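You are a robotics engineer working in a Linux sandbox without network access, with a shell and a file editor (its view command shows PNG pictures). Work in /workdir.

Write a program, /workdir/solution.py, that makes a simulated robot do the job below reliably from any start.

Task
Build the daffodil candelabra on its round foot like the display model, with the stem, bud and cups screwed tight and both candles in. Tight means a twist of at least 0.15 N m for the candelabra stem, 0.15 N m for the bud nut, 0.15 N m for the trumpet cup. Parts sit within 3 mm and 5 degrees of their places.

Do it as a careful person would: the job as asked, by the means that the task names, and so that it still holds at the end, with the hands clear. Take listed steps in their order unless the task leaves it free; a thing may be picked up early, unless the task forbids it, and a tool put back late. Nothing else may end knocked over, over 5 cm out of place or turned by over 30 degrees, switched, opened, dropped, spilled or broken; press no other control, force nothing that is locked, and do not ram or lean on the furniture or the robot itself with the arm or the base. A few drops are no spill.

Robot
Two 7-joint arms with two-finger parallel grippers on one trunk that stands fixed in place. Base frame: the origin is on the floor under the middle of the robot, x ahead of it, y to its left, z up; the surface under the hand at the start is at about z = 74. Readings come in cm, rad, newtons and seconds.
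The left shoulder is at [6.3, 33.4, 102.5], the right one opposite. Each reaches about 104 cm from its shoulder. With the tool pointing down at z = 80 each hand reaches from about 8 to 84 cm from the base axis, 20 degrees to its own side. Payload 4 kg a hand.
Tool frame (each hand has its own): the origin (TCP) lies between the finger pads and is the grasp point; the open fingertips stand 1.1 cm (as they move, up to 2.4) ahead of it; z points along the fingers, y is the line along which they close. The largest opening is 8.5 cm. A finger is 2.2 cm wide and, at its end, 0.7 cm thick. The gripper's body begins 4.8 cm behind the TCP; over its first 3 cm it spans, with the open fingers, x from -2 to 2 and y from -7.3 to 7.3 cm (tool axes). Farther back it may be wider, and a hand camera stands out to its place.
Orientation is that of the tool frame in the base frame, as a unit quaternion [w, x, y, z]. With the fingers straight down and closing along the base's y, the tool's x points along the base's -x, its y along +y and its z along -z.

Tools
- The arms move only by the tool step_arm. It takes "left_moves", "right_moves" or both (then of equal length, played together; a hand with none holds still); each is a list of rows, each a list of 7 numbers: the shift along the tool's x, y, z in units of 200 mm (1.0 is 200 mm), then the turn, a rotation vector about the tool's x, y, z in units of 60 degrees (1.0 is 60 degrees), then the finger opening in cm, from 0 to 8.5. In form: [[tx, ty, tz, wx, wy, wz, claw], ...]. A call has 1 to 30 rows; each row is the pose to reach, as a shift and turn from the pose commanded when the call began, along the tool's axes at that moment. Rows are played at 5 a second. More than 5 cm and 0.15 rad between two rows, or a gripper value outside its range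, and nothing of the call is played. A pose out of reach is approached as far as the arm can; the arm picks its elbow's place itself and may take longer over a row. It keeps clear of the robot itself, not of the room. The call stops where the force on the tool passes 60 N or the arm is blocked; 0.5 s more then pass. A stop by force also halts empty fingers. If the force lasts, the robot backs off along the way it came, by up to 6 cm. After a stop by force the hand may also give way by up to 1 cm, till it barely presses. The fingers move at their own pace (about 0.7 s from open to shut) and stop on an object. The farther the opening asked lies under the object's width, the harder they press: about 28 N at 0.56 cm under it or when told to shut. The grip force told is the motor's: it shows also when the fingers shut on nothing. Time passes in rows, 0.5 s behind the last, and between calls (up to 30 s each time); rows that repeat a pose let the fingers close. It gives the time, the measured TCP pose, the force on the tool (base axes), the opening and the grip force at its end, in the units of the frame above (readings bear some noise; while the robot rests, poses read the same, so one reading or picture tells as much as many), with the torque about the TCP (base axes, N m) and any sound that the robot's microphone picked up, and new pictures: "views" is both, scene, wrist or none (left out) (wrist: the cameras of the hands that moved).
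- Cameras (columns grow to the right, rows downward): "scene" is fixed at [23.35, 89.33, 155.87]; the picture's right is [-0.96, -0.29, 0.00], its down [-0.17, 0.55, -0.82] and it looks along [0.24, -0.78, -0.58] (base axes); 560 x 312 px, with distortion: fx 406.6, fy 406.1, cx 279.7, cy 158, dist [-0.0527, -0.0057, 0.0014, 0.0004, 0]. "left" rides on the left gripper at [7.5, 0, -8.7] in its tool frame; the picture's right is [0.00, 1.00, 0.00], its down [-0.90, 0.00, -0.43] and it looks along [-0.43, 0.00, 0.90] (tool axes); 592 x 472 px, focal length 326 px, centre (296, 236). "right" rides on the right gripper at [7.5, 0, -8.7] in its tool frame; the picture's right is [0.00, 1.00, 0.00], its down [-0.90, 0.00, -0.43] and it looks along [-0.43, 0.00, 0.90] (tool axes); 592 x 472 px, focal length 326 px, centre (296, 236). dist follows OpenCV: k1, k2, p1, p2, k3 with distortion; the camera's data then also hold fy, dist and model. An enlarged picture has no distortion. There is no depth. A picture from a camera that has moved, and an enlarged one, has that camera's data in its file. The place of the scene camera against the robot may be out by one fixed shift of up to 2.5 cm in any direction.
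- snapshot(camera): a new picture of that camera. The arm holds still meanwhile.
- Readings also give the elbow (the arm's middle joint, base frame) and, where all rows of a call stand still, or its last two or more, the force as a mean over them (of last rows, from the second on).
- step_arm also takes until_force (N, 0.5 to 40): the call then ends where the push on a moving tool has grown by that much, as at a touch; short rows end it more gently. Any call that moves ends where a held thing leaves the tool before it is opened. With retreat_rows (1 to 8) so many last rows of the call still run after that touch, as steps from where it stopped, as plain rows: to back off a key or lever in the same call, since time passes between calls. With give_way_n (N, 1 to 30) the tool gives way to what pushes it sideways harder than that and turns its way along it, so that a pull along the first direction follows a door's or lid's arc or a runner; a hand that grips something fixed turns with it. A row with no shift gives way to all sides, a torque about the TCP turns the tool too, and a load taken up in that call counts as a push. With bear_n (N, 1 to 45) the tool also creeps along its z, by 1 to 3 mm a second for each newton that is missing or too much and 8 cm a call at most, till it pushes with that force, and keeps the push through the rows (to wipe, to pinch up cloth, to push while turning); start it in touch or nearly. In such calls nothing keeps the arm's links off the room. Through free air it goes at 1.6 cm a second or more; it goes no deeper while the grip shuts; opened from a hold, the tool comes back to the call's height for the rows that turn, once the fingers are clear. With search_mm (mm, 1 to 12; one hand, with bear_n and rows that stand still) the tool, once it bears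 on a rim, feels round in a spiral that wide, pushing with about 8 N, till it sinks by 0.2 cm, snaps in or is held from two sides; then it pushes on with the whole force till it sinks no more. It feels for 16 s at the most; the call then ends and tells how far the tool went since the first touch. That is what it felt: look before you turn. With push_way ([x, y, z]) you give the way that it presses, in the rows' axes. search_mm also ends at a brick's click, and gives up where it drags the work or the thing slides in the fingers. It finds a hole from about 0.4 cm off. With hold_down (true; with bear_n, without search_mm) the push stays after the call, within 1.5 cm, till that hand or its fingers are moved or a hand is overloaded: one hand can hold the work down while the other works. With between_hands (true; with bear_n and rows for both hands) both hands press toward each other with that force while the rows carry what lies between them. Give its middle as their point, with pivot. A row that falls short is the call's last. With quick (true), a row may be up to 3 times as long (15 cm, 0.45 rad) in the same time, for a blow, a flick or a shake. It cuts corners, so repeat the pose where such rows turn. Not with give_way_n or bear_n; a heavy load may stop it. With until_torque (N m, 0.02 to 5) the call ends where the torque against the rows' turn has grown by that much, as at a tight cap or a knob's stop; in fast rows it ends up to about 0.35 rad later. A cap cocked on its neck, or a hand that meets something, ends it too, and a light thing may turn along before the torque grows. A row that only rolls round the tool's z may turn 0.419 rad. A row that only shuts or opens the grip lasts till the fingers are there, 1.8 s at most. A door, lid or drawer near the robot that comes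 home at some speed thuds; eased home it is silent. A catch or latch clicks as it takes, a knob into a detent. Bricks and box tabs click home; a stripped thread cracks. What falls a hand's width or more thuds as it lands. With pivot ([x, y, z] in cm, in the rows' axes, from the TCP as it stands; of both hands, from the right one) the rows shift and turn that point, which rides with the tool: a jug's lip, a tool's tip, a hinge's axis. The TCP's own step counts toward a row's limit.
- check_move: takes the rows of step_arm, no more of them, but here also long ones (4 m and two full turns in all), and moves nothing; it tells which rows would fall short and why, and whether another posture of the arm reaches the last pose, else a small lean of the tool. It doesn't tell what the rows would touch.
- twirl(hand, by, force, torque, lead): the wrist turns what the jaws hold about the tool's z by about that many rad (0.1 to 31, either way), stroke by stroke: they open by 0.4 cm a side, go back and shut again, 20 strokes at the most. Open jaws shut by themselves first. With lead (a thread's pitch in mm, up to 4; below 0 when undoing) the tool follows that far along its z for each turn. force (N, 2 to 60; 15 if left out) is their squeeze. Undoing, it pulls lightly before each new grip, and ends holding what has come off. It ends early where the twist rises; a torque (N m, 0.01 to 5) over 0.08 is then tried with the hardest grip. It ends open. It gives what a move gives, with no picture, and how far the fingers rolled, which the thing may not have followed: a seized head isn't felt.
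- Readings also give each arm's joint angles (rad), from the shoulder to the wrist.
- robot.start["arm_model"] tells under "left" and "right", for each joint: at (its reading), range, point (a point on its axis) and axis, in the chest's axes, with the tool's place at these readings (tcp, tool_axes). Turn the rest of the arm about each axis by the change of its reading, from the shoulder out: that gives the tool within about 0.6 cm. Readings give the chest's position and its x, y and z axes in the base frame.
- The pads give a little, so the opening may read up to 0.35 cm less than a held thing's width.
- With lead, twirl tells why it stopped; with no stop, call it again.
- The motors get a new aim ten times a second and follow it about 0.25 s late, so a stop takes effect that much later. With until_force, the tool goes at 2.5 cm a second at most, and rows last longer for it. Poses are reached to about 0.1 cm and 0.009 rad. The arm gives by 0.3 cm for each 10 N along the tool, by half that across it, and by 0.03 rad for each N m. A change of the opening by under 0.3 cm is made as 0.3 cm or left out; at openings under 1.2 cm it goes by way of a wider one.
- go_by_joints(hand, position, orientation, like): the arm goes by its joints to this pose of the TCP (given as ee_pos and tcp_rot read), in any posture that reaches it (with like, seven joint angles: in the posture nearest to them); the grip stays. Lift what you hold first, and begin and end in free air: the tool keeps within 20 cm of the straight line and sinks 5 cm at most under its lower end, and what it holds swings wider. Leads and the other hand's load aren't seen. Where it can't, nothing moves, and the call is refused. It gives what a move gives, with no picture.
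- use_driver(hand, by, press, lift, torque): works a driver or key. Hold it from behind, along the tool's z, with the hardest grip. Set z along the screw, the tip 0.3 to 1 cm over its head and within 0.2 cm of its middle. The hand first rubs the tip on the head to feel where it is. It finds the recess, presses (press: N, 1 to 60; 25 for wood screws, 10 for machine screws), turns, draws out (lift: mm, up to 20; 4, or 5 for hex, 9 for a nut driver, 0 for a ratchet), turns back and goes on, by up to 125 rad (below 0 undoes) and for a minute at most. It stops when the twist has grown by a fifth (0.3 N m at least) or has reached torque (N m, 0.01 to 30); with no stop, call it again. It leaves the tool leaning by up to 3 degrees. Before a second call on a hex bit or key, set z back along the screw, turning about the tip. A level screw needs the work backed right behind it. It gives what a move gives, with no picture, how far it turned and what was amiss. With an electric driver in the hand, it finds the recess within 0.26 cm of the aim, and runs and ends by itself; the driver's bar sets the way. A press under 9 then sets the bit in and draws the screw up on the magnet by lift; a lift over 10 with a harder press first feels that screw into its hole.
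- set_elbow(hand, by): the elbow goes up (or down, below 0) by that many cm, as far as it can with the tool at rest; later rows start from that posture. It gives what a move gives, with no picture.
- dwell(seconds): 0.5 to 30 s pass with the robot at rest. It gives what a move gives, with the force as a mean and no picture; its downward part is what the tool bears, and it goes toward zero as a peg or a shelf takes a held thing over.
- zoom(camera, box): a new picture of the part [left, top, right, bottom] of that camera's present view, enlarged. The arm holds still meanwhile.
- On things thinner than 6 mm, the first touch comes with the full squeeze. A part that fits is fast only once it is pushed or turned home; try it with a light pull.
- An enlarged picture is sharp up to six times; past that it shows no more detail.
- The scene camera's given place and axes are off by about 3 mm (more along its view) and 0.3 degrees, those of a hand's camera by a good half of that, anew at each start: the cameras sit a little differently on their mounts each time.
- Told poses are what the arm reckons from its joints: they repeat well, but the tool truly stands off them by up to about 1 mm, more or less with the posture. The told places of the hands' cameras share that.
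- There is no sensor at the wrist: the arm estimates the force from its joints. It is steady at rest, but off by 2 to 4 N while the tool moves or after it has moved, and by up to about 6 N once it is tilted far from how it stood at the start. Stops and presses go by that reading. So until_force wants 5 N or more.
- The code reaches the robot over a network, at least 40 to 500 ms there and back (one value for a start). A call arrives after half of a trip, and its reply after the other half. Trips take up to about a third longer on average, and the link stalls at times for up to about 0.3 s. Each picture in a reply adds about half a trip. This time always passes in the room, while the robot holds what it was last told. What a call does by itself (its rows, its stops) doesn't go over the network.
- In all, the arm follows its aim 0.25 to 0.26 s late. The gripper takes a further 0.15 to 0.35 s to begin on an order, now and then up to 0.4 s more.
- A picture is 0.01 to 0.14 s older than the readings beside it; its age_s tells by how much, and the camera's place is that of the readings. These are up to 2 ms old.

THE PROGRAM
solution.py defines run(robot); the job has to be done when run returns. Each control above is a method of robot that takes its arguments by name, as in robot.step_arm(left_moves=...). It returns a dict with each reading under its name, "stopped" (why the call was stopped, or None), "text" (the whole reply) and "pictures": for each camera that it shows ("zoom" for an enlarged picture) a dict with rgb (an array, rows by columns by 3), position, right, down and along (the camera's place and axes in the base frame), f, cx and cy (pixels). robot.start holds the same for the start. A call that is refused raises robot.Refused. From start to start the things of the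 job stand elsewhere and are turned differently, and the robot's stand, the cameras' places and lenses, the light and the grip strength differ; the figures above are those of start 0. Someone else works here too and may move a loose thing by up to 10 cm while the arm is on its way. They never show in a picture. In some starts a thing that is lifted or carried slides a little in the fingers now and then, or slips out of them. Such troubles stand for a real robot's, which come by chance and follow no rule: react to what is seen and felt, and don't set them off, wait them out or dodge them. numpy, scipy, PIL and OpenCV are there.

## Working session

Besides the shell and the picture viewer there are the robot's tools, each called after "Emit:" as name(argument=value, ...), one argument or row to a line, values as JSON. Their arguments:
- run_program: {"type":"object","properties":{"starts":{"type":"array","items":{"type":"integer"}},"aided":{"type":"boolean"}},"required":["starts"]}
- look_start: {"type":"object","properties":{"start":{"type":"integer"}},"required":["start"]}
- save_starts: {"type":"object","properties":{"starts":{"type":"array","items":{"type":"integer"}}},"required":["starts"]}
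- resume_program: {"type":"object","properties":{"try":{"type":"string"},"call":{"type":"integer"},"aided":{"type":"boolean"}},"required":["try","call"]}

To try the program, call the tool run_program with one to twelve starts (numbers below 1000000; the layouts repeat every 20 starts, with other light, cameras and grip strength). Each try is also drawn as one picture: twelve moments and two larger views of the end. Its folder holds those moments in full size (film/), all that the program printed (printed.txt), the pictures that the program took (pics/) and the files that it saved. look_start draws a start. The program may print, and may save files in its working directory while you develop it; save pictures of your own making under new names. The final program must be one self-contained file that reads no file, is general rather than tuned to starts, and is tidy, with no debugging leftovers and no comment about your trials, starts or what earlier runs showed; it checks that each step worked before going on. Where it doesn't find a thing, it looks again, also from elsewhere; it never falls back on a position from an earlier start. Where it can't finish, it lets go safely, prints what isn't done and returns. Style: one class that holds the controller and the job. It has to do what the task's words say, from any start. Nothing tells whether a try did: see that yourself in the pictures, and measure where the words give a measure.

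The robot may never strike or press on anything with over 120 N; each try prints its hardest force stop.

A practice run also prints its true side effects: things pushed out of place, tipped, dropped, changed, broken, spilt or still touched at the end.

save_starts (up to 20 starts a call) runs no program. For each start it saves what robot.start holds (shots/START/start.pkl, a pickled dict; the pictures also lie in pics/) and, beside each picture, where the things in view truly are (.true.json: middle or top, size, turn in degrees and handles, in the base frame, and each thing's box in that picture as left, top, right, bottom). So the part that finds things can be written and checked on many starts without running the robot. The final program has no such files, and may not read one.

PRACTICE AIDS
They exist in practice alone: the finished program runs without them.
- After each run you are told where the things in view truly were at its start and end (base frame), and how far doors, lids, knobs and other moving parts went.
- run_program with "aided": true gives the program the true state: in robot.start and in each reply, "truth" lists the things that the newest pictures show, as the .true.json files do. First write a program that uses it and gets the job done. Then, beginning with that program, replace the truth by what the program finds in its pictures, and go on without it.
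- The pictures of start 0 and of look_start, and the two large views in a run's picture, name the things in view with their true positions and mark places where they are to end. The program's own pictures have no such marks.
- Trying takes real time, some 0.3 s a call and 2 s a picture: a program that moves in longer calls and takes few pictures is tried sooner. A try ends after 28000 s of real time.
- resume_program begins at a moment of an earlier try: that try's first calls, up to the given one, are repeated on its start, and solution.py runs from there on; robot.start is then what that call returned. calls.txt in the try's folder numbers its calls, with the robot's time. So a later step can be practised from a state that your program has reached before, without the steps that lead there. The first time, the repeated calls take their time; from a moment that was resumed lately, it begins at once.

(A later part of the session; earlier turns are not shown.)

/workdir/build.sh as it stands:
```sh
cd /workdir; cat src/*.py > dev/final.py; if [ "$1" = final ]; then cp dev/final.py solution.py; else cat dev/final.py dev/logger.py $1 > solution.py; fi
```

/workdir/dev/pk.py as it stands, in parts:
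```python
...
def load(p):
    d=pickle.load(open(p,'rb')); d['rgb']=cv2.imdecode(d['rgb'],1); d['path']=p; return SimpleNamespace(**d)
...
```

```bash
cd /workdir && cat dev/fake.py | head -80; (OMP_NUM_THREADS=1 timeout 500 python dev/fake.py 3 2>&1 | tail -3)
```

```text
"""kinematic stand-in for dry runs: vision always confirms the expected poses"""
import sys,json,pickle,time,os,glob
exec(''.join(open(f).read() for f in sorted(glob.glob('/workdir/src/*.py'))))
real_fit=fit
def fit(views,mesh,frame,*a,**k): return frame,.8
exec(open('/workdir/dev/logger.py').read()); _L.save=False
B=CandelabraBuilder
def match(s,v,n): return s.poses[n]
B.match=match
class Fake:
    class Refused(Exception): pass
    def __init__(s,n):
        s.start=pickle.load(open(f'/workdir/shots/{n}/start.pkl','rb')); s.s=dict(s.start); s.pics=0; s.gap=9; s.bad=0
    def ret(s,stopped=None):
        s.s['stopped']=stopped; s.s['text']='every row is in reach'; return dict(s.s)
    def put(s,h,t):
        x,y,z,w=Rotation.from_matrix(t[:3,:3]).as_quat(); s.s[h+'_ee_pos']=list(t[:3,3].round(3)); s.s[h+'_tcp_rot']=[w,x,y,z]
        q=elbow_up_joints(s.b.chains[h],t); s.s[h+'_joint angles']=list(q.round(2)) if q is not None else [0]*6+[SIDE[h]*wrist_roll(s.b.chains[h],t)]
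        if q is None: s.bad+=1; log('NO IK',h,T(t))
    def step_arm(s,left_moves=None,right_moves=None,**k):
        st=None
        for h,rows in(('left',left_moves),('right',right_moves)):
            if not rows: continue
            assert len(rows)<=30
            last=np.eye(4); t0=s.b.tool(h)
            for r in rows:
                M=pose(np.array(r[:3])*20,turn(np.array(r[3:6])*np.pi/3)); D=inverse(last)@M; last=M; w=rotvec_of(D[:3,:3])
                assert np.linalg.norm(D[:3,3])<=5 and (np.linalg.norm(w)<=.15 or (np.linalg.norm(w[:2])<1e-6 and abs(w[2])<.419)),(D[:3,3],w)
            t=t0@M
            if 'bear_n' in k: t=shifted(t,-.7*UP); s.s[h+'_force']=[0,0,25]
            s.put(h,t); s.s[h+'_gripper_width']=r[6]
            if r[6]==0:
                c=[(np.linalg.norm(place(F,g.point)-t[:3,3]),g.width) for n,F in s.b.poses.items() for g in GRIPS.get(kind_of(n),[]) if kind_of(n)!="bud" or (abs(t[:3,1]@F[:3,2])>.7)==(g.slope>1)]
                s.s[h+'_gripper_width']=s.b.load[h].width if s.b.load[h] else min(c)[1]
            s.s[h+'_torque']=[0,0,.3*(r[6]==0)]
            s.s['t']=round(s.s['t']+len(rows)/5+.7,1)
        return s.ret(st)
    def go_by_joints(s,hand,position,orientation,like):
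        w,x,y,z=orientation; s.put(hand,pose(position,Rotation.from_quat([x,y,z,w]).as_matrix())); return s.ret()
    def set_elbow(s,**k): return s.ret()
    def pic(s,camera):
        p=dict(s.start['pictures'][camera]); s.pics+=1
        c=s.b.tool(camera)@CAMERA; p.update(position=c[:3,3],right=c[:3,0],down=c[:3,1],along=c[:3,2],rgb=p['rgb'][:8,:8])
        return dict(pictures={camera:p,'zoom':p},text='')
    def snapshot(s,camera): return s.pic(camera)
    def zoom(s,camera,box): return s.pic(camera)
    def check_move(s,**k): return {'text':'every row is in reach'}
    def dwell(s,**k): return s.ret()
HOME_JOINTS=(-.25,.33,0,1.2,0,1.6,0)
_route=B.route
def route(s,h,g):
    ps=_route(s,h,g); bx,pt=s.bulk(h,s.claw[h]),s.obstacles(hand=h); gs=[clearance(p,bx,pt) for p in ps]
    if min(gs)<min(gs[-1],clearance(s.tool(h),bx,pt),1.5)-.25: log('TIGHT ROUTE',np.round([g for g in gs if g<2.4],1))
    bad=[p for p in ps if elbow_up_joints(s.chains[h],p) is None]
    if len(bad)>8: log('ROUTE NOIK',len(bad),T(bad[0]))
    return ps
B.route=route
def dry(n,edit=None):
    D=f'/tmp/fk{n}'; os.makedirs(D,exist_ok=True); os.chdir(D); os.system('rm -f *'); _L.f=None; _L.n=0; _L.depth=0
    f=Fake(n); b=B(f); f.b=b; t=time.time(); b.tint={h:(0,0) for h in HANDS}
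    def ts():
        b.poses,b.table_area,b.mislaid=pickle.load(open(f'/workdir/dev/stock{n}.pkl','rb'))
        for k in('petals 1','petals 2'):
            F=b.poses[k]
            if F[2,3]<76.3 and 'petal board' in b.poses: b.poses[k]=upright(min([place(b.poses['petal board'],(*p,2.6)) for p in BOARDS['petal board'].values()],key=lambda p:np.linalg.norm(p-F[:3,3])),bearing(F[:3,0]))
        if tilt_of(b.poses['cup 1'])>2.5: b.poses['cup 1']=pose(np.r_[b.middle('cup 1')[:2],74])
        if edit: edit(b)
    b.take_stock=ts
    b.build(); print(n,'sim',f.s['t'],'cpu',round(time.time()-t),'calls',_L.n,'pics',f.pics,'noik',f.bad,'dir',b.direction and round(np.degrees(b.direction)),flush=True)
    os.system("grep -E 'TIGHT|NOIK|NO IK|RAISED' log.txt | cut -c1-170 | head -4")
    return b
if __name__=='__main__':
    for n in map(int,sys.argv[1:]): dry(n)
cup 2: tightened with 0.30 N m
The candelabra is built.
3 sim 923.9 cpu 86 calls 819 pics 160 noik 0 dir 15
```

```bash
cd /workdir && grep -B8 -m1 "RAISED" /tmp/fk5/log.txt | cut -c1-170; sed 's#/workdir/src/#/workdir/src_bak_035/#; s#/tmp/fk#/tmp/fkold#' dev/fake.py > /tmp/fake_old.py; OMP_NUM_THREADS=1 timeout 500 python /tmp/fake_old.py 5 2>&1 | tail -3; bash build.sh final; cat src/*.py | cmp - solution.py && echo final
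```

```text
  77.6 #76   plan_fetch -> collar left [40.24 51.01 78.07] y-166 l1 for_seat True sure True w1.8 cpu1.6
  77.6 #76   travel left [40.18 44.41 82.89] y-166 l0 from q[ 0.39  0.45  0.    2.09 -0.    0.61 -0.09]
  79.7 #79   travel left [37.13 57.04 82.89] y-166 l0 from q[-0.32  0.46  0.    2.1  -0.    0.58  0.09]
  81.2 #82  plan_fetch -> collar left [40.24 51.01 78.07] y-166 l1 for_seat True sure True w1.8 cpu1.5
  81.2 #82  pick collar v19
  81.2 #82   travel left [40.22 50.93 82.57] y-166 l1 from q[-0.66  0.51  0.    1.99 -0.    0.64  0.42]
  82.3 #85   best_fit -> collar sup 0.80 of 1 cpu0.0
  84.0 #86   step left {'until_force': 10} [40.24 51.01 78.07] y-166 l1 F [0.0, 0.0, 0.0] tz 0.0 w 3.6   
  85.8 #88  pick RAISED RuntimeError('the fingers missed it')
  97.3 #103  pick RAISED RuntimeError('the fingers missed it')
 108.6 #118  pick RAISED RuntimeError('the fingers missed it')
 120.1 #133  pick RAISED RuntimeError('the fingers missed it')
final
```

Emit:
run_program(
  starts=[210,211,212,213,214,215,216,217,218,219],
  aided=false,
)

```text
start 210: the program ran to its end; ended at 1632 s after 928 calls; force stops 0; side effects: none; picture: runs/036_start210/film.png
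truly, at the start (base frame, cm): candelabra foot middle [49.9, 0.8, 76.3], turned -80.0 degrees; leaf collar middle [70.0, 30.6, 76.1], turned 31.0 degrees; candelabra arm middle [61.3, 26.7, 78.6], turned -93.0 degrees; petal ring middle [42.6, -16.1, 77.0], turned -90.0 degrees; lilac candle middle [63.4, -18.2, 79.8], turned -70.0 degrees; petal ring middle [42.6, -25.6, 77.0], turned -90.0 degrees; lilac candle middle [65.6, -24.4, 79.8], turned -70.0 degrees; candelabra stem middle [52.2, 34.7, 80.8], turned -93.0 degrees; bud nut middle [65.4, -10.6, 75.2], turned -108.0 degrees; trumpet cup middle [53.0, -6.9, 75.4], turned -18.0 degrees; trumpet cup middle [69.0, -2.4, 75.9], turned 176.0 degrees; parts board middle [47.1, -23.1, 75.5], turned -90.0 degrees; candle block middle [64.5, -21.3, 75.3], turned -70.0 degrees; parts board middle [56.8, 27.0, 76.4], turned -93.0 degrees; finished display model middle [82.8, 1.7, 92.1], turned -82.0 degrees
truly, at the end (base frame, cm): candelabra foot middle [50.3, 8.5, 76.3], turned -84.0 degrees; leaf collar middle [50.2, 8.4, 78.5], turned -4.0 degrees; candelabra arm middle [50.3, 8.5, 87.1], turned -3.0 degrees; petal ring middle [42.4, 8.9, 88.7], turned -123.0 degrees; lilac candle middle [42.4, 8.9, 95.1], turned -39.0 degrees; petal ring middle [58.3, 8.1, 88.7], turned -123.0 degrees; lilac candle middle [58.3, 8.1, 95.1], turned -45.0 degrees; candelabra stem middle [50.3, 8.5, 83.2], turned -153.0 degrees; bud nut middle [50.3, 8.5, 89.8], turned -107.0 degrees; trumpet cup middle [42.3, 8.9, 90.7], turned 151.0 degrees; trumpet cup middle [58.3, 8.1, 90.7], turned 155.0 degrees; parts board middle [56.8, 27.0, 76.4], turned -93.0 degrees; parts board middle [47.1, -23.1, 75.5], turned -90.0 degrees
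stem: tightened with 0.28 N m
bud: tightened with 0.30 N m
cup 1: tightened with 0.44 N m
cup 2: tightened with 0.41 N m
The candelabra is built.

start 211: the program ran to its end; ended at 1351 s after 881 calls; force stops 0; side effects: none; picture: runs/036_start211/film.png
truly, at the start (base frame, cm): candelabra foot middle [34.7, 6.8, 76.3], turned -78.0 degrees; leaf collar middle [67.8, 6.3, 76.1], turned -69.0 degrees; candelabra arm middle [64.1, 22.9, 78.6], turned -76.0 degrees; petal ring middle [45.5, -19.6, 77.0], turned -88.0 degrees; lilac candle middle [70.3, -14.5, 79.8], turned -111.0 degrees; petal ring middle [45.8, -29.0, 77.0], turned -88.0 degrees; lilac candle middle [68.0, -20.7, 79.8], turned -111.0 degrees; candelabra stem middle [53.1, 27.9, 80.8], turned -76.0 degrees; bud nut middle [35.6, -17.2, 75.2], turned -107.0 degrees; trumpet cup middle [60.1, -8.8, 75.9], turned 94.0 degrees; trumpet cup middle [60.2, -1.1, 75.9], turned -20.0 degrees; parts board middle [59.8, 21.8, 76.4], turned -76.0 degrees; parts board middle [50.2, -26.4, 75.5], turned -88.0 degrees; candle block middle [69.1, -17.6, 75.3], turned -111.0 degrees; finished display model middle [82.8, -0.9, 92.1], turned -91.0 degrees; display riser middle [82.8, -0.9, 76.5], turned -91.0 degrees
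truly, at the end (base frame, cm): candelabra foot middle [34.6, 7.3, 76.3], turned -78.0 degrees; leaf collar middle [34.7, 7.3, 78.5], turned 29.0 degrees; candelabra arm middle [34.5, 7.3, 87.1], turned 33.0 degrees; petal ring middle [27.9, 3.0, 88.7], turned -87.0 degrees; lilac candle middle [27.8, 3.0, 95.1], turned -109.0 degrees; petal ring middle [41.3, 11.6, 88.7], turned -87.0 degrees; lilac candle middle [41.3, 11.7, 95.1], turned -68.0 degrees; candelabra stem middle [34.6, 7.3, 83.2], turned -130.0 degrees; bud nut middle [34.6, 7.3, 89.8], turned -95.0 degrees; trumpet cup middle [41.3, 11.6, 90.7], turned 102.0 degrees; trumpet cup middle [27.8, 2.9, 90.7], turned -19.0 degrees; parts board middle [50.2, -26.4, 75.5], turned -88.0 degrees
stem: tightened with 0.28 N m
bud: tightened with 0.33 N m
cup 1: tightened with 0.29 N m
cup 2: tightened with 0.34 N m
The candelabra is built.

start 212: the program ran to its end; ended at 1069 s after 611 calls; force stops 0; side effects: none; picture: runs/036_start212/film.png
truly, at the start (base frame, cm): candelabra foot middle [51.7, 4.8, 76.3], turned 7.0 degrees; leaf collar middle [66.2, 1.7, 76.1], turned -131.0 degrees; candelabra arm middle [51.7, 28.9, 78.6], turned -77.0 degrees; petal ring middle [43.1, -15.6, 77.0], turned -108.0 degrees; lilac candle middle [61.6, -15.1, 79.8], turned -87.0 degrees; petal ring middle [40.2, -24.6, 77.0], turned -108.0 degrees; lilac candle middle [61.9, -21.7, 79.8], turned -87.0 degrees; candelabra stem middle [40.8, 34.2, 80.8], turned -77.0 degrees; bud nut middle [61.8, -7.3, 75.2], turned 63.0 degrees; trumpet cup middle [38.7, 7.2, 75.9], turned -139.0 degrees; trumpet cup middle [37.4, -5.4, 75.9], turned -32.0 degrees; parts board middle [47.4,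 28.0, 76.4], turned -77.0 degrees; parts board middle [45.2, -23.6, 75.5], turned -108.0 degrees; candle block middle [61.8, -18.4, 75.3], turned -87.0 degrees; finished display model middle [83.4, -6.3, 92.1], turned -81.0 degrees
truly, at the end (base frame, cm): candelabra foot middle [51.9, 5.5, 76.3], turned 6.0 degrees; leaf collar middle [51.9, 5.5, 78.5], turned 178.0 degrees; candelabra arm middle [51.9, 5.5, 87.1], turned 1.0 degrees; petal ring middle [60.0, 5.6, 88.7], turned -60.0 degrees; lilac candle middle [61.6, -15.1, 79.8], turned -87.0 degrees; petal ring middle [40.2, -24.6, 77.0], turned -108.0 degrees; lilac candle middle [61.9, -21.7, 79.8], turned -87.0 degrees; candelabra stem middle [51.9, 5.5, 83.2], turned -114.0 degrees; bud nut middle [51.9, 5.5, 89.8], turned 142.0 degrees; trumpet cup middle [37.4, -5.4, 75.9], turned -32.0 degrees; parts board middle [47.3, 28.0, 76.4], turned -77.0 degrees; parts board middle [45.2, -23.6, 75.5], turned -108.0 degrees
stem: tightened with 0.24 N m
bud: tightened with 0.31 N m
cup 1: it slipped out of the fingers
Stopped: the cup 1 is nowhere to be seen
Not done: cup 1, petals 2, cup 2, candle 1, candle 2

start 213: the program ran to its end; ended at 1617 s after 1021 calls; force stops 0; side effects: none; picture: runs/036_start213/film.png
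truly, at the start (base frame, cm): candelabra foot middle [33.8, -0.5, 76.3], turned -85.0 degrees; leaf collar middle [54.7, 15.2, 76.1], turned 162.0 degrees; candelabra arm middle [35.1, 21.5, 78.6], turned -82.0 degrees; petal ring middle [35.1, -19.4, 77.0], turned -114.0 degrees; lilac candle middle [57.1, -20.8, 79.8], turned -97.0 degrees; petal ring middle [31.3, -28.1, 77.0], turned -114.0 degrees; lilac candle middle [56.4, -27.4, 79.8], turned -97.0 degrees; candelabra stem middle [24.7, 27.7, 80.8], turned -82.0 degrees; bud nut middle [26.3, -35.4, 76.7], turned 1.0 degrees; trumpet cup middle [50.1, -2.3, 75.9], turned -67.0 degrees; trumpet cup middle [54.7, -9.8, 75.9], turned -139.0 degrees; parts board middle [36.4, -27.6, 75.5], turned -114.0 degrees; candle block middle [56.8, -24.1, 75.3], turned -97.0 degrees; parts board middle [30.7, 20.9, 76.4], turned -82.0 degrees; finished display model middle [71.8, -3.2, 92.1], turned -105.0 degrees; display riser middle [71.8, -3.2, 76.5], turned -105.0 degrees
truly, at the end (base frame, cm): candelabra foot middle [33.8, -1.0, 76.3], turned -85.0 degrees; leaf collar middle [33.7, -0.9, 78.5], turned 118.0 degrees; candelabra arm middle [33.7, -1.0, 87.1], turned -65.0 degrees; petal ring middle [37.1, -8.2, 88.7], turned -65.0 degrees; lilac candle middle [37.1, -8.2, 95.1], turned -82.0 degrees; petal ring middle [30.4, 6.3, 88.7], turned -125.0 degrees; lilac candle middle [30.3, 6.3, 95.1], turned -52.0 degrees; candelabra stem middle [33.8, -1.0, 83.2], turned -176.0 degrees; bud nut middle [33.8, -1.0, 89.8], turned -150.0 degrees; trumpet cup middle [37.1, -8.2, 90.7], turned -87.0 degrees; candle block middle [56.8, -24.1, 75.3], turned -97.0 degrees; parts board middle [36.4, -27.6, 75.5],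 turned -114.0 degrees
collar: it slipped out of the fingers
stem: tightened with 0.18 N m
bud: tightened with 0.28 N m
cup 1: tightened with 0.35 N m
cup 2: tightened with 0.28 N m
The candelabra is built.

start 214: the program ran to its end; ended at 1732 s after 927 calls; force stops 0; side effects: none; picture: runs/036_start214/film.png
truly, at the start (base frame, cm): candelabra foot middle [55.8, 3.8, 76.3], turned -178.0 degrees; leaf collar middle [39.4, -5.5, 76.1], turned -65.0 degrees; candelabra arm middle [50.6, 24.2, 78.6], turned -85.0 degrees; petal ring middle [39.6, -19.5, 77.0], turned -79.0 degrees; lilac candle middle [63.0, -18.8, 79.8], turned -85.0 degrees; petal ring middle [41.3, -28.8, 77.0], turned -79.0 degrees; lilac candle middle [63.6, -25.4, 79.8], turned -85.0 degrees; candelabra stem middle [40.5, 30.9, 80.8], turned -85.0 degrees; bud nut middle [60.1, -10.2, 75.2], turned -87.0 degrees; trumpet cup middle [49.9, -32.9, 77.3], turned -28.0 degrees; trumpet cup middle [36.6, 6.2, 75.9], turned -129.0 degrees; parts board middle [45.3, -25.6, 75.5], turned -79.0 degrees; candle block middle [63.3, -22.1, 75.3], turned -85.0 degrees; parts board middle [46.1, 23.8, 76.4], turned -85.0 degrees; finished display model middle [77.4, -0.3, 92.1], turned -94.0 degrees
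truly, at the end (base frame, cm): candelabra foot middle [56.3, 4.7, 76.3], turned -178.0 degrees; leaf collar middle [56.3, 4.8, 78.5], turned 0.0 degrees; candelabra arm middle [56.4, 4.8, 87.1], turned -1.0 degrees; petal ring middle [48.3, 5.0, 88.7], turned -122.0 degrees; lilac candle middle [64.4, 4.6, 95.1], turned -62.0 degrees; petal ring middle [64.3, 4.6, 88.7], turned 178.0 degrees; lilac candle middle [48.4, 5.0, 95.1], turned -46.0 degrees; candelabra stem middle [56.3, 4.7, 83.2], turned -124.0 degrees; bud nut middle [56.3, 4.7, 89.8], turned 13.0 degrees; trumpet cup middle [48.4, 5.0, 90.7], turned -20.0 degrees; trumpet cup middle [64.4, 4.6, 90.7], turned -176.0 degrees; parts board middle [45.3, -25.6, 75.5], turned -79.0 degrees; parts board middle [46.1, 23.8, 76.4], turned -85.0 degrees
stem: tightened with 0.34 N m
bud: tightened with 0.37 N m
cup 1: tightened with 0.28 N m
cup 2: tightened with 0.37 N m
The candelabra is built.

start 215: the program ran to its end; ended at 1109 s after 761 calls; force stops 0; side effects: cand petals1 is still touched; picture: runs/036_start215/film.png
truly, at the start (base frame, cm): candelabra foot middle [37.1, -3.3, 76.3], turned 90.0 degrees; leaf collar middle [24.6, 26.3, 76.1], turned -125.0 degrees; candelabra arm middle [52.2, 22.6, 78.6], turned -80.0 degrees; petal ring middle [27.7, -16.1, 77.0], turned -90.0 degrees; lilac candle middle [54.0, -13.7, 79.8], turned -80.0 degrees; petal ring middle [27.8, -25.6, 77.0], turned -90.0 degrees; lilac candle middle [55.1, -20.2, 79.8], turned -80.0 degrees; candelabra stem middle [41.6, 28.4, 80.8], turned -80.0 degrees; bud nut middle [52.5, -4.4, 75.2], turned -106.0 degrees; trumpet cup middle [62.3, -21.2, 75.9], turned -40.0 degrees;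 trumpet cup middle [47.5, 1.7, 75.9], turned 141.0 degrees; candle block middle [54.5, -16.9, 75.3], turned -80.0 degrees; parts board middle [32.2, -23.1, 75.5], turned -90.0 degrees; parts board middle [47.8, 21.8, 76.4], turned -80.0 degrees; finished display model middle [71.6, 6.1, 92.1], turned -94.0 degrees; display riser middle [71.6, 6.1, 76.5], turned -94.0 degrees
truly, at the end (base frame, cm): candelabra foot middle [37.0, -3.0, 76.3], turned 90.0 degrees; leaf collar middle [36.9, -3.0, 78.5], turned 179.0 degrees; candelabra arm middle [37.0, -3.0, 87.1], turned -2.0 degrees; petal ring middle [45.0, -3.3, 88.7], turned -2.0 degrees; lilac candle middle [54.0, -13.7, 79.8], turned -80.0 degrees; petal ring middle [4.4, -18.2, 74.4], turned -142.0 degrees; lilac candle middle [55.1, -20.2, 79.8], turned -80.0 degrees; candelabra stem middle [37.0, -3.0, 83.2], turned -132.0 degrees; bud nut middle [37.0, -3.0, 89.8], turned -102.0 degrees; trumpet cup middle [62.3, -21.2, 75.9], turned -40.0 degrees; trumpet cup middle [45.0, -3.2, 90.7], turned 4.0 degrees; parts board middle [47.8, 21.8, 76.4], turned -80.0 degrees
stem: tightened with 0.27 N m
bud: tightened with 0.25 N m
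cup 1: the candelabra is no longer where it was
cup 1: tightened with 0.42 N m
petals 2: it slipped out of the fingers
Stopped: the petals 2 is nowhere to be seen
Not done: petals 2, cup 2, candle 1, candle 2

start 216: the program ran to its end; ended at 1387 s after 945 calls; force stops 0; side effects: none; picture: runs/036_start216/film.png
truly, at the start (base frame, cm): candelabra foot middle [59.0, -4.1, 76.3], turned 60.0 degrees; leaf collar middle [37.5, 22.2, 76.1], turned -150.0 degrees; candelabra arm middle [53.7, 25.8, 78.6], turned -78.0 degrees; petal ring middle [39.5, -22.0, 77.0], turned -90.0 degrees; lilac candle middle [59.7, -19.1, 79.8], turned -105.0 degrees; petal ring middle [39.5, -31.5, 77.0], turned -90.0 degrees; lilac candle middle [58.1, -25.4, 79.8], turned -105.0 degrees; candelabra stem middle [42.8, 31.1, 80.8], turned -78.0 degrees; bud nut middle [52.3, -34.2, 76.7], turned -131.0 degrees; trumpet cup middle [33.0, -31.3, 75.9], turned 173.0 degrees; trumpet cup middle [36.7, -3.8, 75.9], turned -162.0 degrees; parts board middle [49.3, 24.9, 76.4], turned -78.0 degrees; parts board middle [44.0, -29.0, 75.5], turned -90.0 degrees; candle block middle [58.9, -22.2, 75.3], turned -105.0 degrees; finished display model middle [75.9, -8.5, 92.1], turned -86.0 degrees; display riser middle [75.9, -8.5, 76.5], turned -86.0 degrees
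truly, at the end (base frame, cm): candelabra foot middle [59.3, -5.0, 76.3], turned 59.0 degrees; leaf collar middle [59.4, -5.0, 78.5], turned 133.0 degrees; candelabra arm middle [59.3, -5.0, 87.1], turned -44.0 degrees; petal ring middle [53.6, 0.7, 88.7], turned -45.0 degrees; lilac candle middle [65.0, -10.6, 95.1], turned -115.0 degrees; petal ring middle [65.0, -10.6, 88.7], turned 75.0 degrees; lilac candle middle [53.6, 0.7, 95.1], turned -80.0 degrees; candelabra stem middle [59.3, -5.0, 83.2], turned -133.0 degrees; bud nut middle [59.3, -5.0, 89.8], turned -70.0 degrees; trumpet cup middle [53.6, 0.6, 90.7], turned 75.0 degrees; trumpet cup middle [65.0, -10.6, 90.7], turned -100.0 degrees; parts board middle [44.0, -29.0, 75.5], turned -90.0 degrees; parts board middle [49.3, 24.9, 76.4], turned -78.0 degrees; candle block middle [58.9, -22.2, 75.3], turned -105.0 degrees
stem: tightened with 0.28 N m
bud: tightened with 0.29 N m
cup 1: tightened with 0.46 N m
cup 2: tightened with 0.34 N m
The candelabra is built.

start 217: the program ran to its end; ended at 1387 s after 930 calls; force stops 0; side effects: none; picture: runs/036_start217/film.png
truly, at the start (base frame, cm): candelabra foot middle [49.5, -7.5, 76.3], turned -89.0 degrees; leaf collar middle [48.1, 27.0, 76.1], turned -137.0 degrees; candelabra arm middle [40.1, 21.7, 78.6], turned -94.0 degrees; petal ring middle [40.7, -20.6, 77.0], turned -87.0 degrees; lilac candle middle [60.2, -18.4, 79.8], turned -89.0 degrees; petal ring middle [41.1, -30.1, 77.0], turned -87.0 degrees; lilac candle middle [60.3, -25.0, 79.8], turned -89.0 degrees; candelabra stem middle [31.1, 29.8, 80.8], turned -94.0 degrees; bud nut middle [60.7, -5.2, 75.2], turned -162.0 degrees; trumpet cup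 middle [67.1, -19.9, 75.9], turned 96.0 degrees; trumpet cup middle [32.4, -21.8, 75.9], turned -163.0 degrees; finished display model middle [75.1, 3.1, 92.1], turned -108.0 degrees; parts board middle [45.5, -27.3, 75.5], turned -87.0 degrees; candle block middle [60.3, -21.7, 75.3], turned -89.0 degrees; parts board middle [35.6, 21.9, 76.4], turned -94.0 degrees; display riser middle [75.1, 3.1, 76.5], turned -108.0 degrees
truly, at the end (base frame, cm): candelabra foot middle [49.3, -8.3, 76.3], turned -90.0 degrees; leaf collar middle [49.4, -8.3, 78.5], turned 177.0 degrees; candelabra arm middle [49.3, -8.4, 87.1], turned -3.0 degrees; petal ring middle [57.3, -8.8, 88.7], turned -63.0 degrees; lilac candle middle [41.3, -7.9, 95.1], turned -101.0 degrees; petal ring middle [41.4, -7.9, 88.7], turned -123.0 degrees; lilac candle middle [57.3, -8.8, 95.1], turned -63.0 degrees; candelabra stem middle [49.3, -8.3, 83.2], turned -53.0 degrees; bud nut middle [49.3, -8.3, 89.8], turned 70.0 degrees; trumpet cup middle [41.3, -7.9, 90.7], turned 82.0 degrees; trumpet cup middle [57.3, -8.8, 90.7], turned -95.0 degrees; parts board middle [45.5, -27.3, 75.5], turned -87.0 degrees; candle block middle [60.3, -21.7, 75.3], turned -89.0 degrees
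bud: it slipped out of the fingers
collar: it slipped out of the fingers
stem: tightened with 0.38 N m
bud: tightened with 0.33 N m
cup 1: tightened with 0.42 N m
cup 2: tightened with 0.38 N m
The candelabra is built.

start 218: the program ran to its end; ended at 1391 s after 873 calls; force stops 0; side effects: none; picture: runs/036_start218/film.png
truly, at the start (base frame, cm): candelabra foot middle [43.7, 15.2, 76.3], turned 169.0 degrees; leaf collar middle [35.4, 55.9, 76.1], turned 155.0 degrees; candelabra arm middle [49.4, 41.1, 78.6], turned -96.0 degrees; petal ring middle [45.1, -1.7, 77.0], turned -88.0 degrees; lilac candle middle [73.8, 7.7, 79.8], turned -100.0 degrees; petal ring middle [45.5, -11.2, 77.0], turned -88.0 degrees; lilac candle middle [72.6, 1.2, 79.8], turned -100.0 degrees; candelabra stem middle [40.7, 49.5, 80.8], turned -96.0 degrees; bud nut middle [65.3, -14.5, 75.2], turned -141.0 degrees; trumpet cup middle [50.8, -23.4, 75.9], turned 116.0 degrees; trumpet cup middle [37.5, -3.2, 75.9], turned 24.0 degrees; parts board middle [49.9, -8.5, 75.5], turned -88.0 degrees; parts board middle [45.0, 41.6, 76.4], turned -96.0 degrees; finished display model middle [81.2, 27.0, 92.1], turned -88.0 degrees
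truly, at the end (base frame, cm): candelabra foot middle [44.0, 16.0, 76.3], turned 169.0 degrees; leaf collar middle [44.1, 15.9, 78.5], turned -166.0 degrees; candelabra arm middle [44.1, 16.0, 87.1], turned -165.0 degrees; petal ring middle [36.4, 13.9, 88.7], turned -45.0 degrees; lilac candle middle [36.4, 13.8, 95.1], turned -112.0 degrees; petal ring middle [51.8, 18.1, 88.7], turned -45.0 degrees; lilac candle middle [51.8, 18.1, 95.1], turned -97.0 degrees; candelabra stem middle [44.0, 16.0, 83.2], turned -173.0 degrees; bud nut middle [44.0, 16.0, 89.8], turned 165.0 degrees; trumpet cup middle [36.4, 13.8, 90.7], turned 137.0 degrees; trumpet cup middle [51.8, 18.1, 90.7], turned 23.0 degrees; parts board middle [45.0, 41.6, 76.4], turned -96.0 degrees; finished display model middle [81.2, 27.0, 92.1], turned -88.0 degrees
stem: tightened with 0.29 N m
bud: tightened with 0.40 N m
cup 1: tightened with 0.35 N m
cup 2: tightened with 0.31 N m
The candelabra is built.

start 219: the program ran to its end; ended at 1546 s after 995 calls; force stops 0; side effects: none; picture: runs/036_start219/film.png
truly, at the start (base frame, cm): candelabra foot middle [47.6, 14.6, 76.3], turned 57.0 degrees; leaf collar middle [42.9, 38.8, 76.3], turned -33.0 degrees; candelabra arm middle [58.0, 40.5, 78.6], turned -89.0 degrees; petal ring middle [42.0, -5.3, 77.0], turned -70.0 degrees; lilac candle middle [65.9, -3.2, 79.8], turned -66.0 degrees; petal ring middle [45.3, -14.3, 77.0], turned -70.0 degrees; lilac candle middle [68.6, -9.2, 79.8], turned -66.0 degrees; candelabra stem middle [48.4, 47.8, 80.8], turned -89.0 degrees; bud nut middle [55.8, -7.7, 76.7], turned -133.0 degrees; trumpet cup middle [66.1, 17.7, 75.9], turned -46.0 degrees; trumpet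 cup middle [72.3, 7.0, 75.9], turned 115.0 degrees; parts board middle [48.6, -10.4, 75.5], turned -70.0 degrees; parts board middle [53.5, 40.4, 76.4], turned -89.0 degrees; candle block middle [67.2, -6.2, 75.3], turned -66.0 degrees
truly, at the end (base frame, cm): candelabra foot middle [47.9, 15.5, 76.3], turned 56.0 degrees; leaf collar middle [48.0, 15.5, 78.5], turned -3.0 degrees; candelabra arm middle [47.9, 15.5, 87.1], turned 175.0 degrees; petal ring middle [40.0, 16.1, 88.7], turned -5.0 degrees; lilac candle middle [40.0, 16.1, 95.1], turned -65.0 degrees; petal ring middle [55.9, 14.8, 88.7], turned -4.0 degrees; lilac candle middle [55.9, 14.9, 95.1], turned -53.0 degrees; candelabra stem middle [47.9, 15.5, 83.2], turned -142.0 degrees; bud nut middle [47.9, 15.5, 89.8], turned -58.0 degrees; trumpet cup middle [55.9, 14.8, 90.7], turned -74.0 degrees; trumpet cup middle [39.9, 16.1, 90.7], turned 98.0 degrees; parts board middle [53.5, 40.4, 76.4], turned -89.0 degrees
stem: there is no way to grip it
stem: tightened with 0.20 N m
bud: tightened with 0.25 N m
cup 1: tightened with 0.29 N m
cup 2: tightened with 0.29 N m
The candelabra is built.
```

View /workdir/runs/036_start212/film.png

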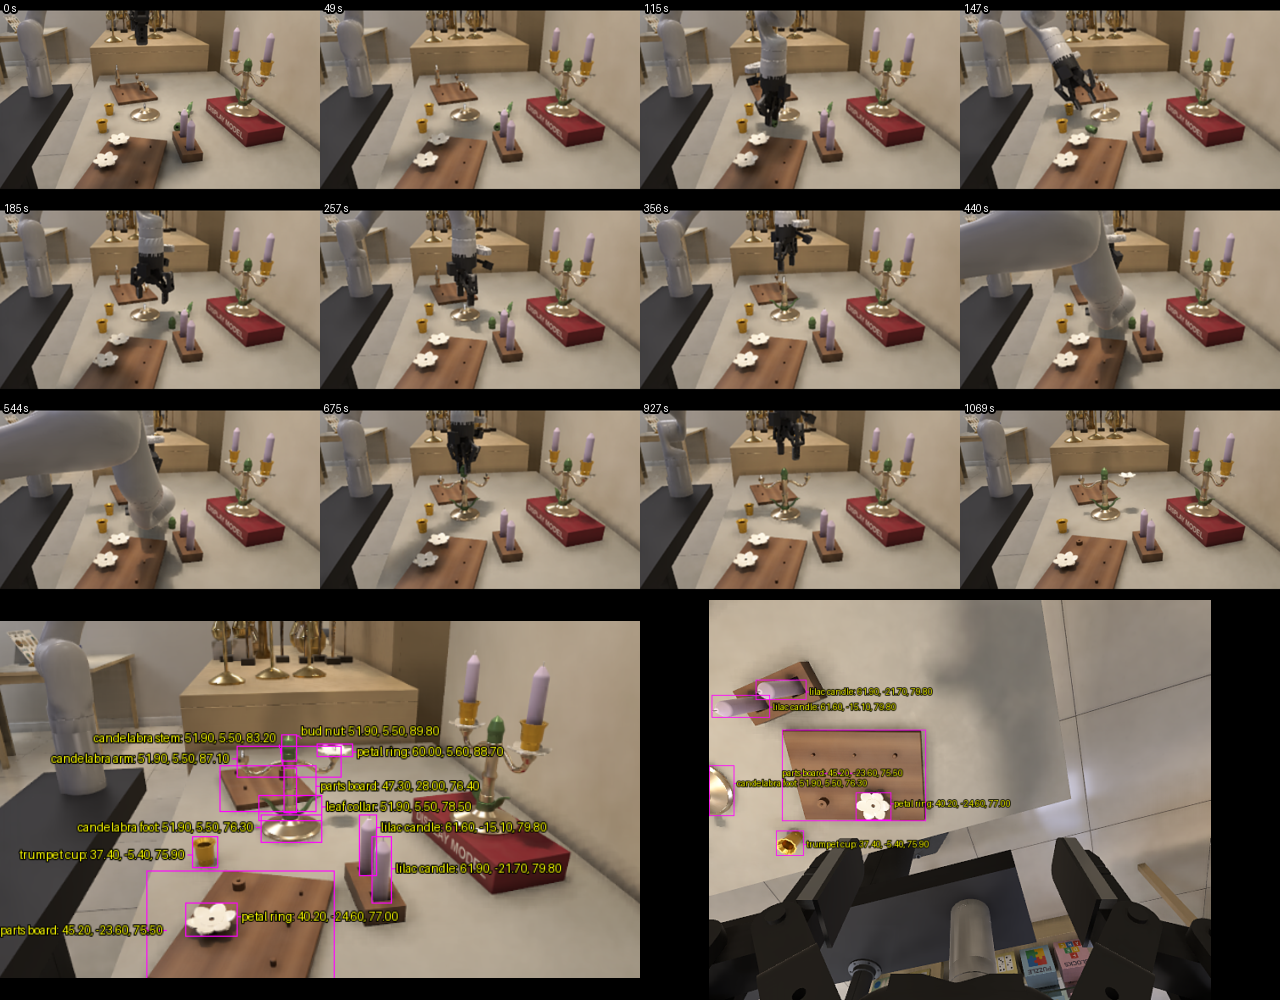

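View /workdir/runs/036_start215/film.png

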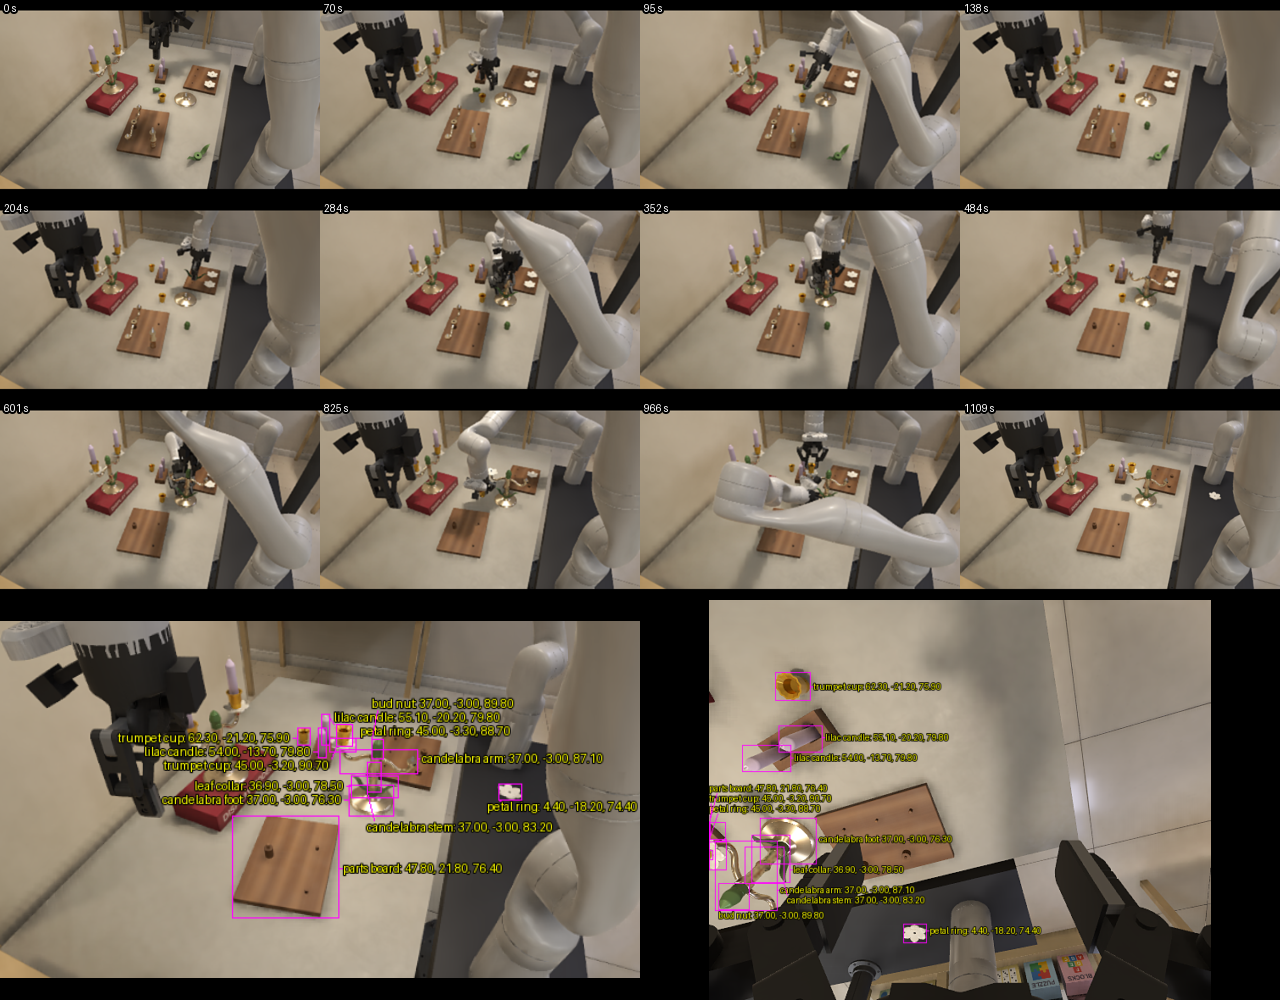

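```bash
cd /workdir; for r in 212 215; do echo == $r; ls runs/036_start$r/pics | wc -l; ls runs/036_start$r/pics | tail -50 | grep png | tr '\n' ' '; echo; grep -n -i "left the tool\|thud" runs/036_start$r/calls.txt | head; tail -90 runs/036_start$r/calls.txt | cut -c1-150 | head -90; done
```

```text
== 212
212
576_zoom.png 577_left.png 580_zoom.png 581_left.png 584_zoom.png 586_zoom.png 594_zoom.png 595_left.png 598_zoom.png 599_left.png 603_zoom.png 606_zoom.png 609_zoom.png 620_zoom.png 623_zoom.png 626_right.png 629_left.png 632_left.png 635_left.png 638_right.png 642_right.png 645_right.png 648_right.png 651_left.png 654_left.png 
522 933.9 s check_move
523 935.1 s step_arm
524 935.4 s zoom
525 938.3 s step_arm
526 940.3 s step_arm
527 942.1 s step_arm
528 942.5 s check_move
529 945.1 s step_arm
530 945.4 s zoom
531 945.9 s snapshot
532 946.5 s check_move
533 948.3 s step_arm
534 948.7 s zoom
535 949.2 s snapshot
536 953.4 s check_move
537 955.0 s step_arm
538 955.3 s zoom
539 957.6 s step_arm
540 957.9 s zoom
541 959.2 s step_arm
542 963.2 s step_arm
543 964.7 s step_arm
544 966.3 s step_arm
545 966.6 s check_move
546 968.0 s step_arm
547 969.5 s step_arm
548 969.8 s zoom
549 970.3 s snapshot
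550 970.8 s check_move
551 972.4 s step_arm
552 972.9 s zoom
553 973.4 s snapshot
554 979.2 s check_move
555 981.7 s step_arm
556 982.0 s zoom
557 982.5 s check_move
558 984.1 s step_arm
559 984.5 s zoom
560 986.2 s check_move
561 989.1 s step_arm
562 989.4 s zoom
563 992.3 s step_arm
564 994.2 s step_arm
565 996.8 s step_arm
566 997.2 s check_move
567 999.2 s step_arm
568 1000.6 s step_arm
569 1002.2 s step_arm
570 1002.6 s check_move
571 1003.9 s step_arm
572 1005.9 s step_arm
573 1006.2 s zoom
574 1006.7 s check_move
575 1008.5 s step_arm
576 1008.8 s zoom
577 1010.1 s check_move
578 1013.7 s step_arm
579 1014.0 s snapshot
580 1014.5 s check_move
581 1018.4 s step_arm
582 1018.7 s snapshot
583 1019.3 s check_move
584 1022.5 s step_arm
585 1022.9 s snapshot
586 1023.4 s check_move
587 1026.1 s step_arm
588 1026.5 s snapshot
589 1027.0 s check_move
590 1029.0 s step_arm
591 1029.3 s snapshot
592 1031.6 s check_move
593 1034.1 s step_arm
594 1034.4 s snapshot
595 1034.8 s check_move
596 1038.1 s step_arm
597 1038.4 s snapshot
598 1039.0 s check_move
599 1043.9 s step_arm
600 1044.2 s snapshot
601 1044.7 s check_move
602 1047.6 s step_arm
603 1048.0 s snapshot
604 1048.6 s check_move
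605 1051.9 s step_arm
606 1052.2 s snapshot
607 1054.5 s check_move
608 1059.4 s step_arm
609 1065.8 s go_by_joints
610 1066.1 s check_move
611 1068.8 s step_arm
== 215
252
655_zoom.png 656_right.png 659_zoom.png 660_right.png 675_zoom.png 677_zoom.png 742_zoom.png 743_right.png 746_zoom.png 747_right.png 754_zoom.png 757_zoom.png 760_zoom.png 773_zoom.png 776_zoom.png 779_right.png 782_left.png 785_left.png 788_left.png 791_right.png 795_right.png 798_right.png 801_right.png 804_left.png 807_left.png 
672 968.5 s step_arm
673 970.2 s step_arm
674 973.3 s step_arm
675 974.2 s step_arm
676 975.4 s step_arm
677 976.5 s step_arm
678 977.7 s step_arm
679 978.6 s step_arm
680 979.6 s step_arm
681 980.7 s step_arm
682 981.5 s step_arm
683 982.2 s step_arm
684 983.8 s step_arm
685 983.9 s check_move
686 989.6 s step_arm
687 991.0 s step_arm
688 993.2 s go_by_joints
689 994.6 s step_arm
690 994.7 s check_move
691 995.6 s step_arm
692 997.0 s step_arm
693 997.0 s zoom
694 997.1 s snapshot
695 997.3 s check_move
696 998.8 s step_arm
697 998.8 s zoom
698 999.0 s snapshot
699 1004.7 s check_move
700 1008.8 s step_arm
701 1011.4 s go_by_joints
702 1011.6 s check_move
703 1016.9 s step_arm
704 1017.0 s zoom
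705 1017.1 s check_move
706 1018.5 s step_arm
707 1018.5 s zoom
708 1019.5 s check_move
709 1020.8 s step_arm
710 1020.9 s zoom
711 1023.3 s step_arm
712 1025.0 s step_arm
713 1026.5 s step_arm
714 1026.6 s check_move
715 1028.4 s step_arm
716 1029.6 s step_arm
717 1030.9 s step_arm
718 1031.0 s check_move
719 1035.5 s step_arm
720 1037.8 s step_arm
721 1037.9 s check_move
722 1040.4 s step_arm
723 1040.5 s zoom
724 1040.6 s check_move
725 1041.9 s step_arm
726 1042.0 s zoom
727 1043.9 s check_move
728 1047.0 s step_arm
729 1047.1 s snapshot
730 1047.2 s check_move
731 1053.0 s step_arm
732 1053.0 s snapshot
733 1053.2 s check_move
734 1056.1 s step_arm
735 1056.2 s snapshot
736 1056.3 s check_move
737 1058.8 s step_arm
738 1058.9 s snapshot
739 1059.0 s check_move
740 1061.5 s step_arm
741 1061.5 s snapshot
742 1070.1 s check_move
743 1073.0 s step_arm
744 1073.1 s snapshot
745 1073.2 s check_move
746 1076.1 s step_arm
747 1076.2 s snapshot
748 1076.3 s check_move
749 1081.1 s step_arm
750 1081.2 s snapshot
751 1081.3 s check_move
752 1083.8 s step_arm
753 1083.9 s snapshot
754 1084.0 s check_move
755 1087.7 s step_arm
756 1087.8 s snapshot
757 1095.9 s check_move
758 1100.5 s step_arm
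759 1100.6 s check_move
760 1103.0 s step_arm
761 1109.0 s go_by_joints
```

```bash
cd /workdir && python - <<'E'
import cv2,numpy as np,json,glob
def sheet(r,names,out):
    ims=[]
    for n in names:
        im=cv2.imread(f'runs/036_start{r}/pics/{n}.png'); im=cv2.resize(im,(444,354)); cv2.putText(im,n,(5,20),0,.7,(0,0,255),2); ims.append(im)
        j=json.load(open(f'runs/036_start{r}/pics/{n}.json')); print(r,n,{k:j[k] for k in j if k in('position','along','t')})
    while len(ims)%4: ims.append(ims[0]*0)
    cv2.imwrite(out,np.vstack([np.hstack(ims[i:i+4]) for i in range(0,len(ims),4)]))
sheet(212,'603_zoom 606_zoom 609_zoom 620_zoom 623_zoom 626_right 629_left 632_left 635_left 638_right 648_right 651_left'.split(),'view/s212.png')
sheet(215,'754_zoom 757_zoom 760_zoom 773_zoom 776_zoom 779_right 791_right 801_right'.split(),'view/s215.png')
E
head -5 runs/036_start212/calls.txt
```

```text
212 603_zoom {'position': [46.98, 8.96, 93.1], 'along': [-0.3408, 0.267, -0.9015]}
212 606_zoom {'position': [39.05, -1.34, 93.17], 'along': [-0.3393, 0.2621, -0.9034]}
212 609_zoom {'position': [41.61, 0.12, 91.47], 'along': [-0.167, 0.3964, -0.9028]}
212 620_zoom {'position': [33.47, -0.97, 109.92], 'along': [-0.1676, 0.3973, -0.9022]}
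212 623_zoom {'position': [48.27, 5.15, 110.03], 'along': [-0.1669, 0.3969, -0.9025]}
212 626_right {'position': [47.01, -24.55, 121.74], 'along': [0.0005, -0.4243, -0.9055]}
212 629_left {'position': [40.66, 7.95, 121.68], 'along': [0.428, 0.0004, -0.9038]}
212 632_left {'position': [46.98, 2.49, 121.77], 'along': [-0.0008, 0.4318, -0.902]}
212 635_left {'position': [46.94, 24.44, 121.75], 'along': [0.0006, 0.4322, -0.9017]}
212 638_right {'position': [46.97, -2.41, 121.56], 'along': [0.0021, -0.4355, -0.9003]}
212 648_right {'position': [42.83, -12.12, 121.75], 'along': [-0.2749, -0.3319, -0.9024]}
212 651_left {'position': [42.8, 12.35, 121.78], 'along': [-0.2792, 0.3278, -0.9026]}
215 754_zoom {'position': [20.87, -25.41, 94.06], 'along': [0.1532, 0.3976, -0.9047]}
215 757_zoom {'position': [33.2, -29.89, 93.82], 'along': [0.1461, 0.4058, -0.9023]}
215 760_zoom {'position': [27.66, -33.39, 91.53], 'along': [0.0013, 0.4382, -0.8989]}
215 773_zoom {'position': [32.62, -17.47, 109.93], 'along': [-0.3972, -0.1691, -0.902]}
215 776_zoom {'position': [26.29, -2.56, 110.11], 'along': [-0.3921, -0.1691, -0.9043]}
215 779_right {'position': [47.21, -24.65, 121.39], 'along': [-0.0039, -0.4245, -0.9054]}
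215 791_right {'position': [47.23, -2.52, 121.86], 'along': [-0.0043, -0.4306, -0.9026]}
215 801_right {'position': [42.8, -12.15, 121.78], 'along': [-0.2792, -0.3316, -0.9012]}
1 0.2 s check_move
2 3.4 s step_arm
3 3.8 s zoom
4 4.4 s zoom
5 5.0 s snapshot
```

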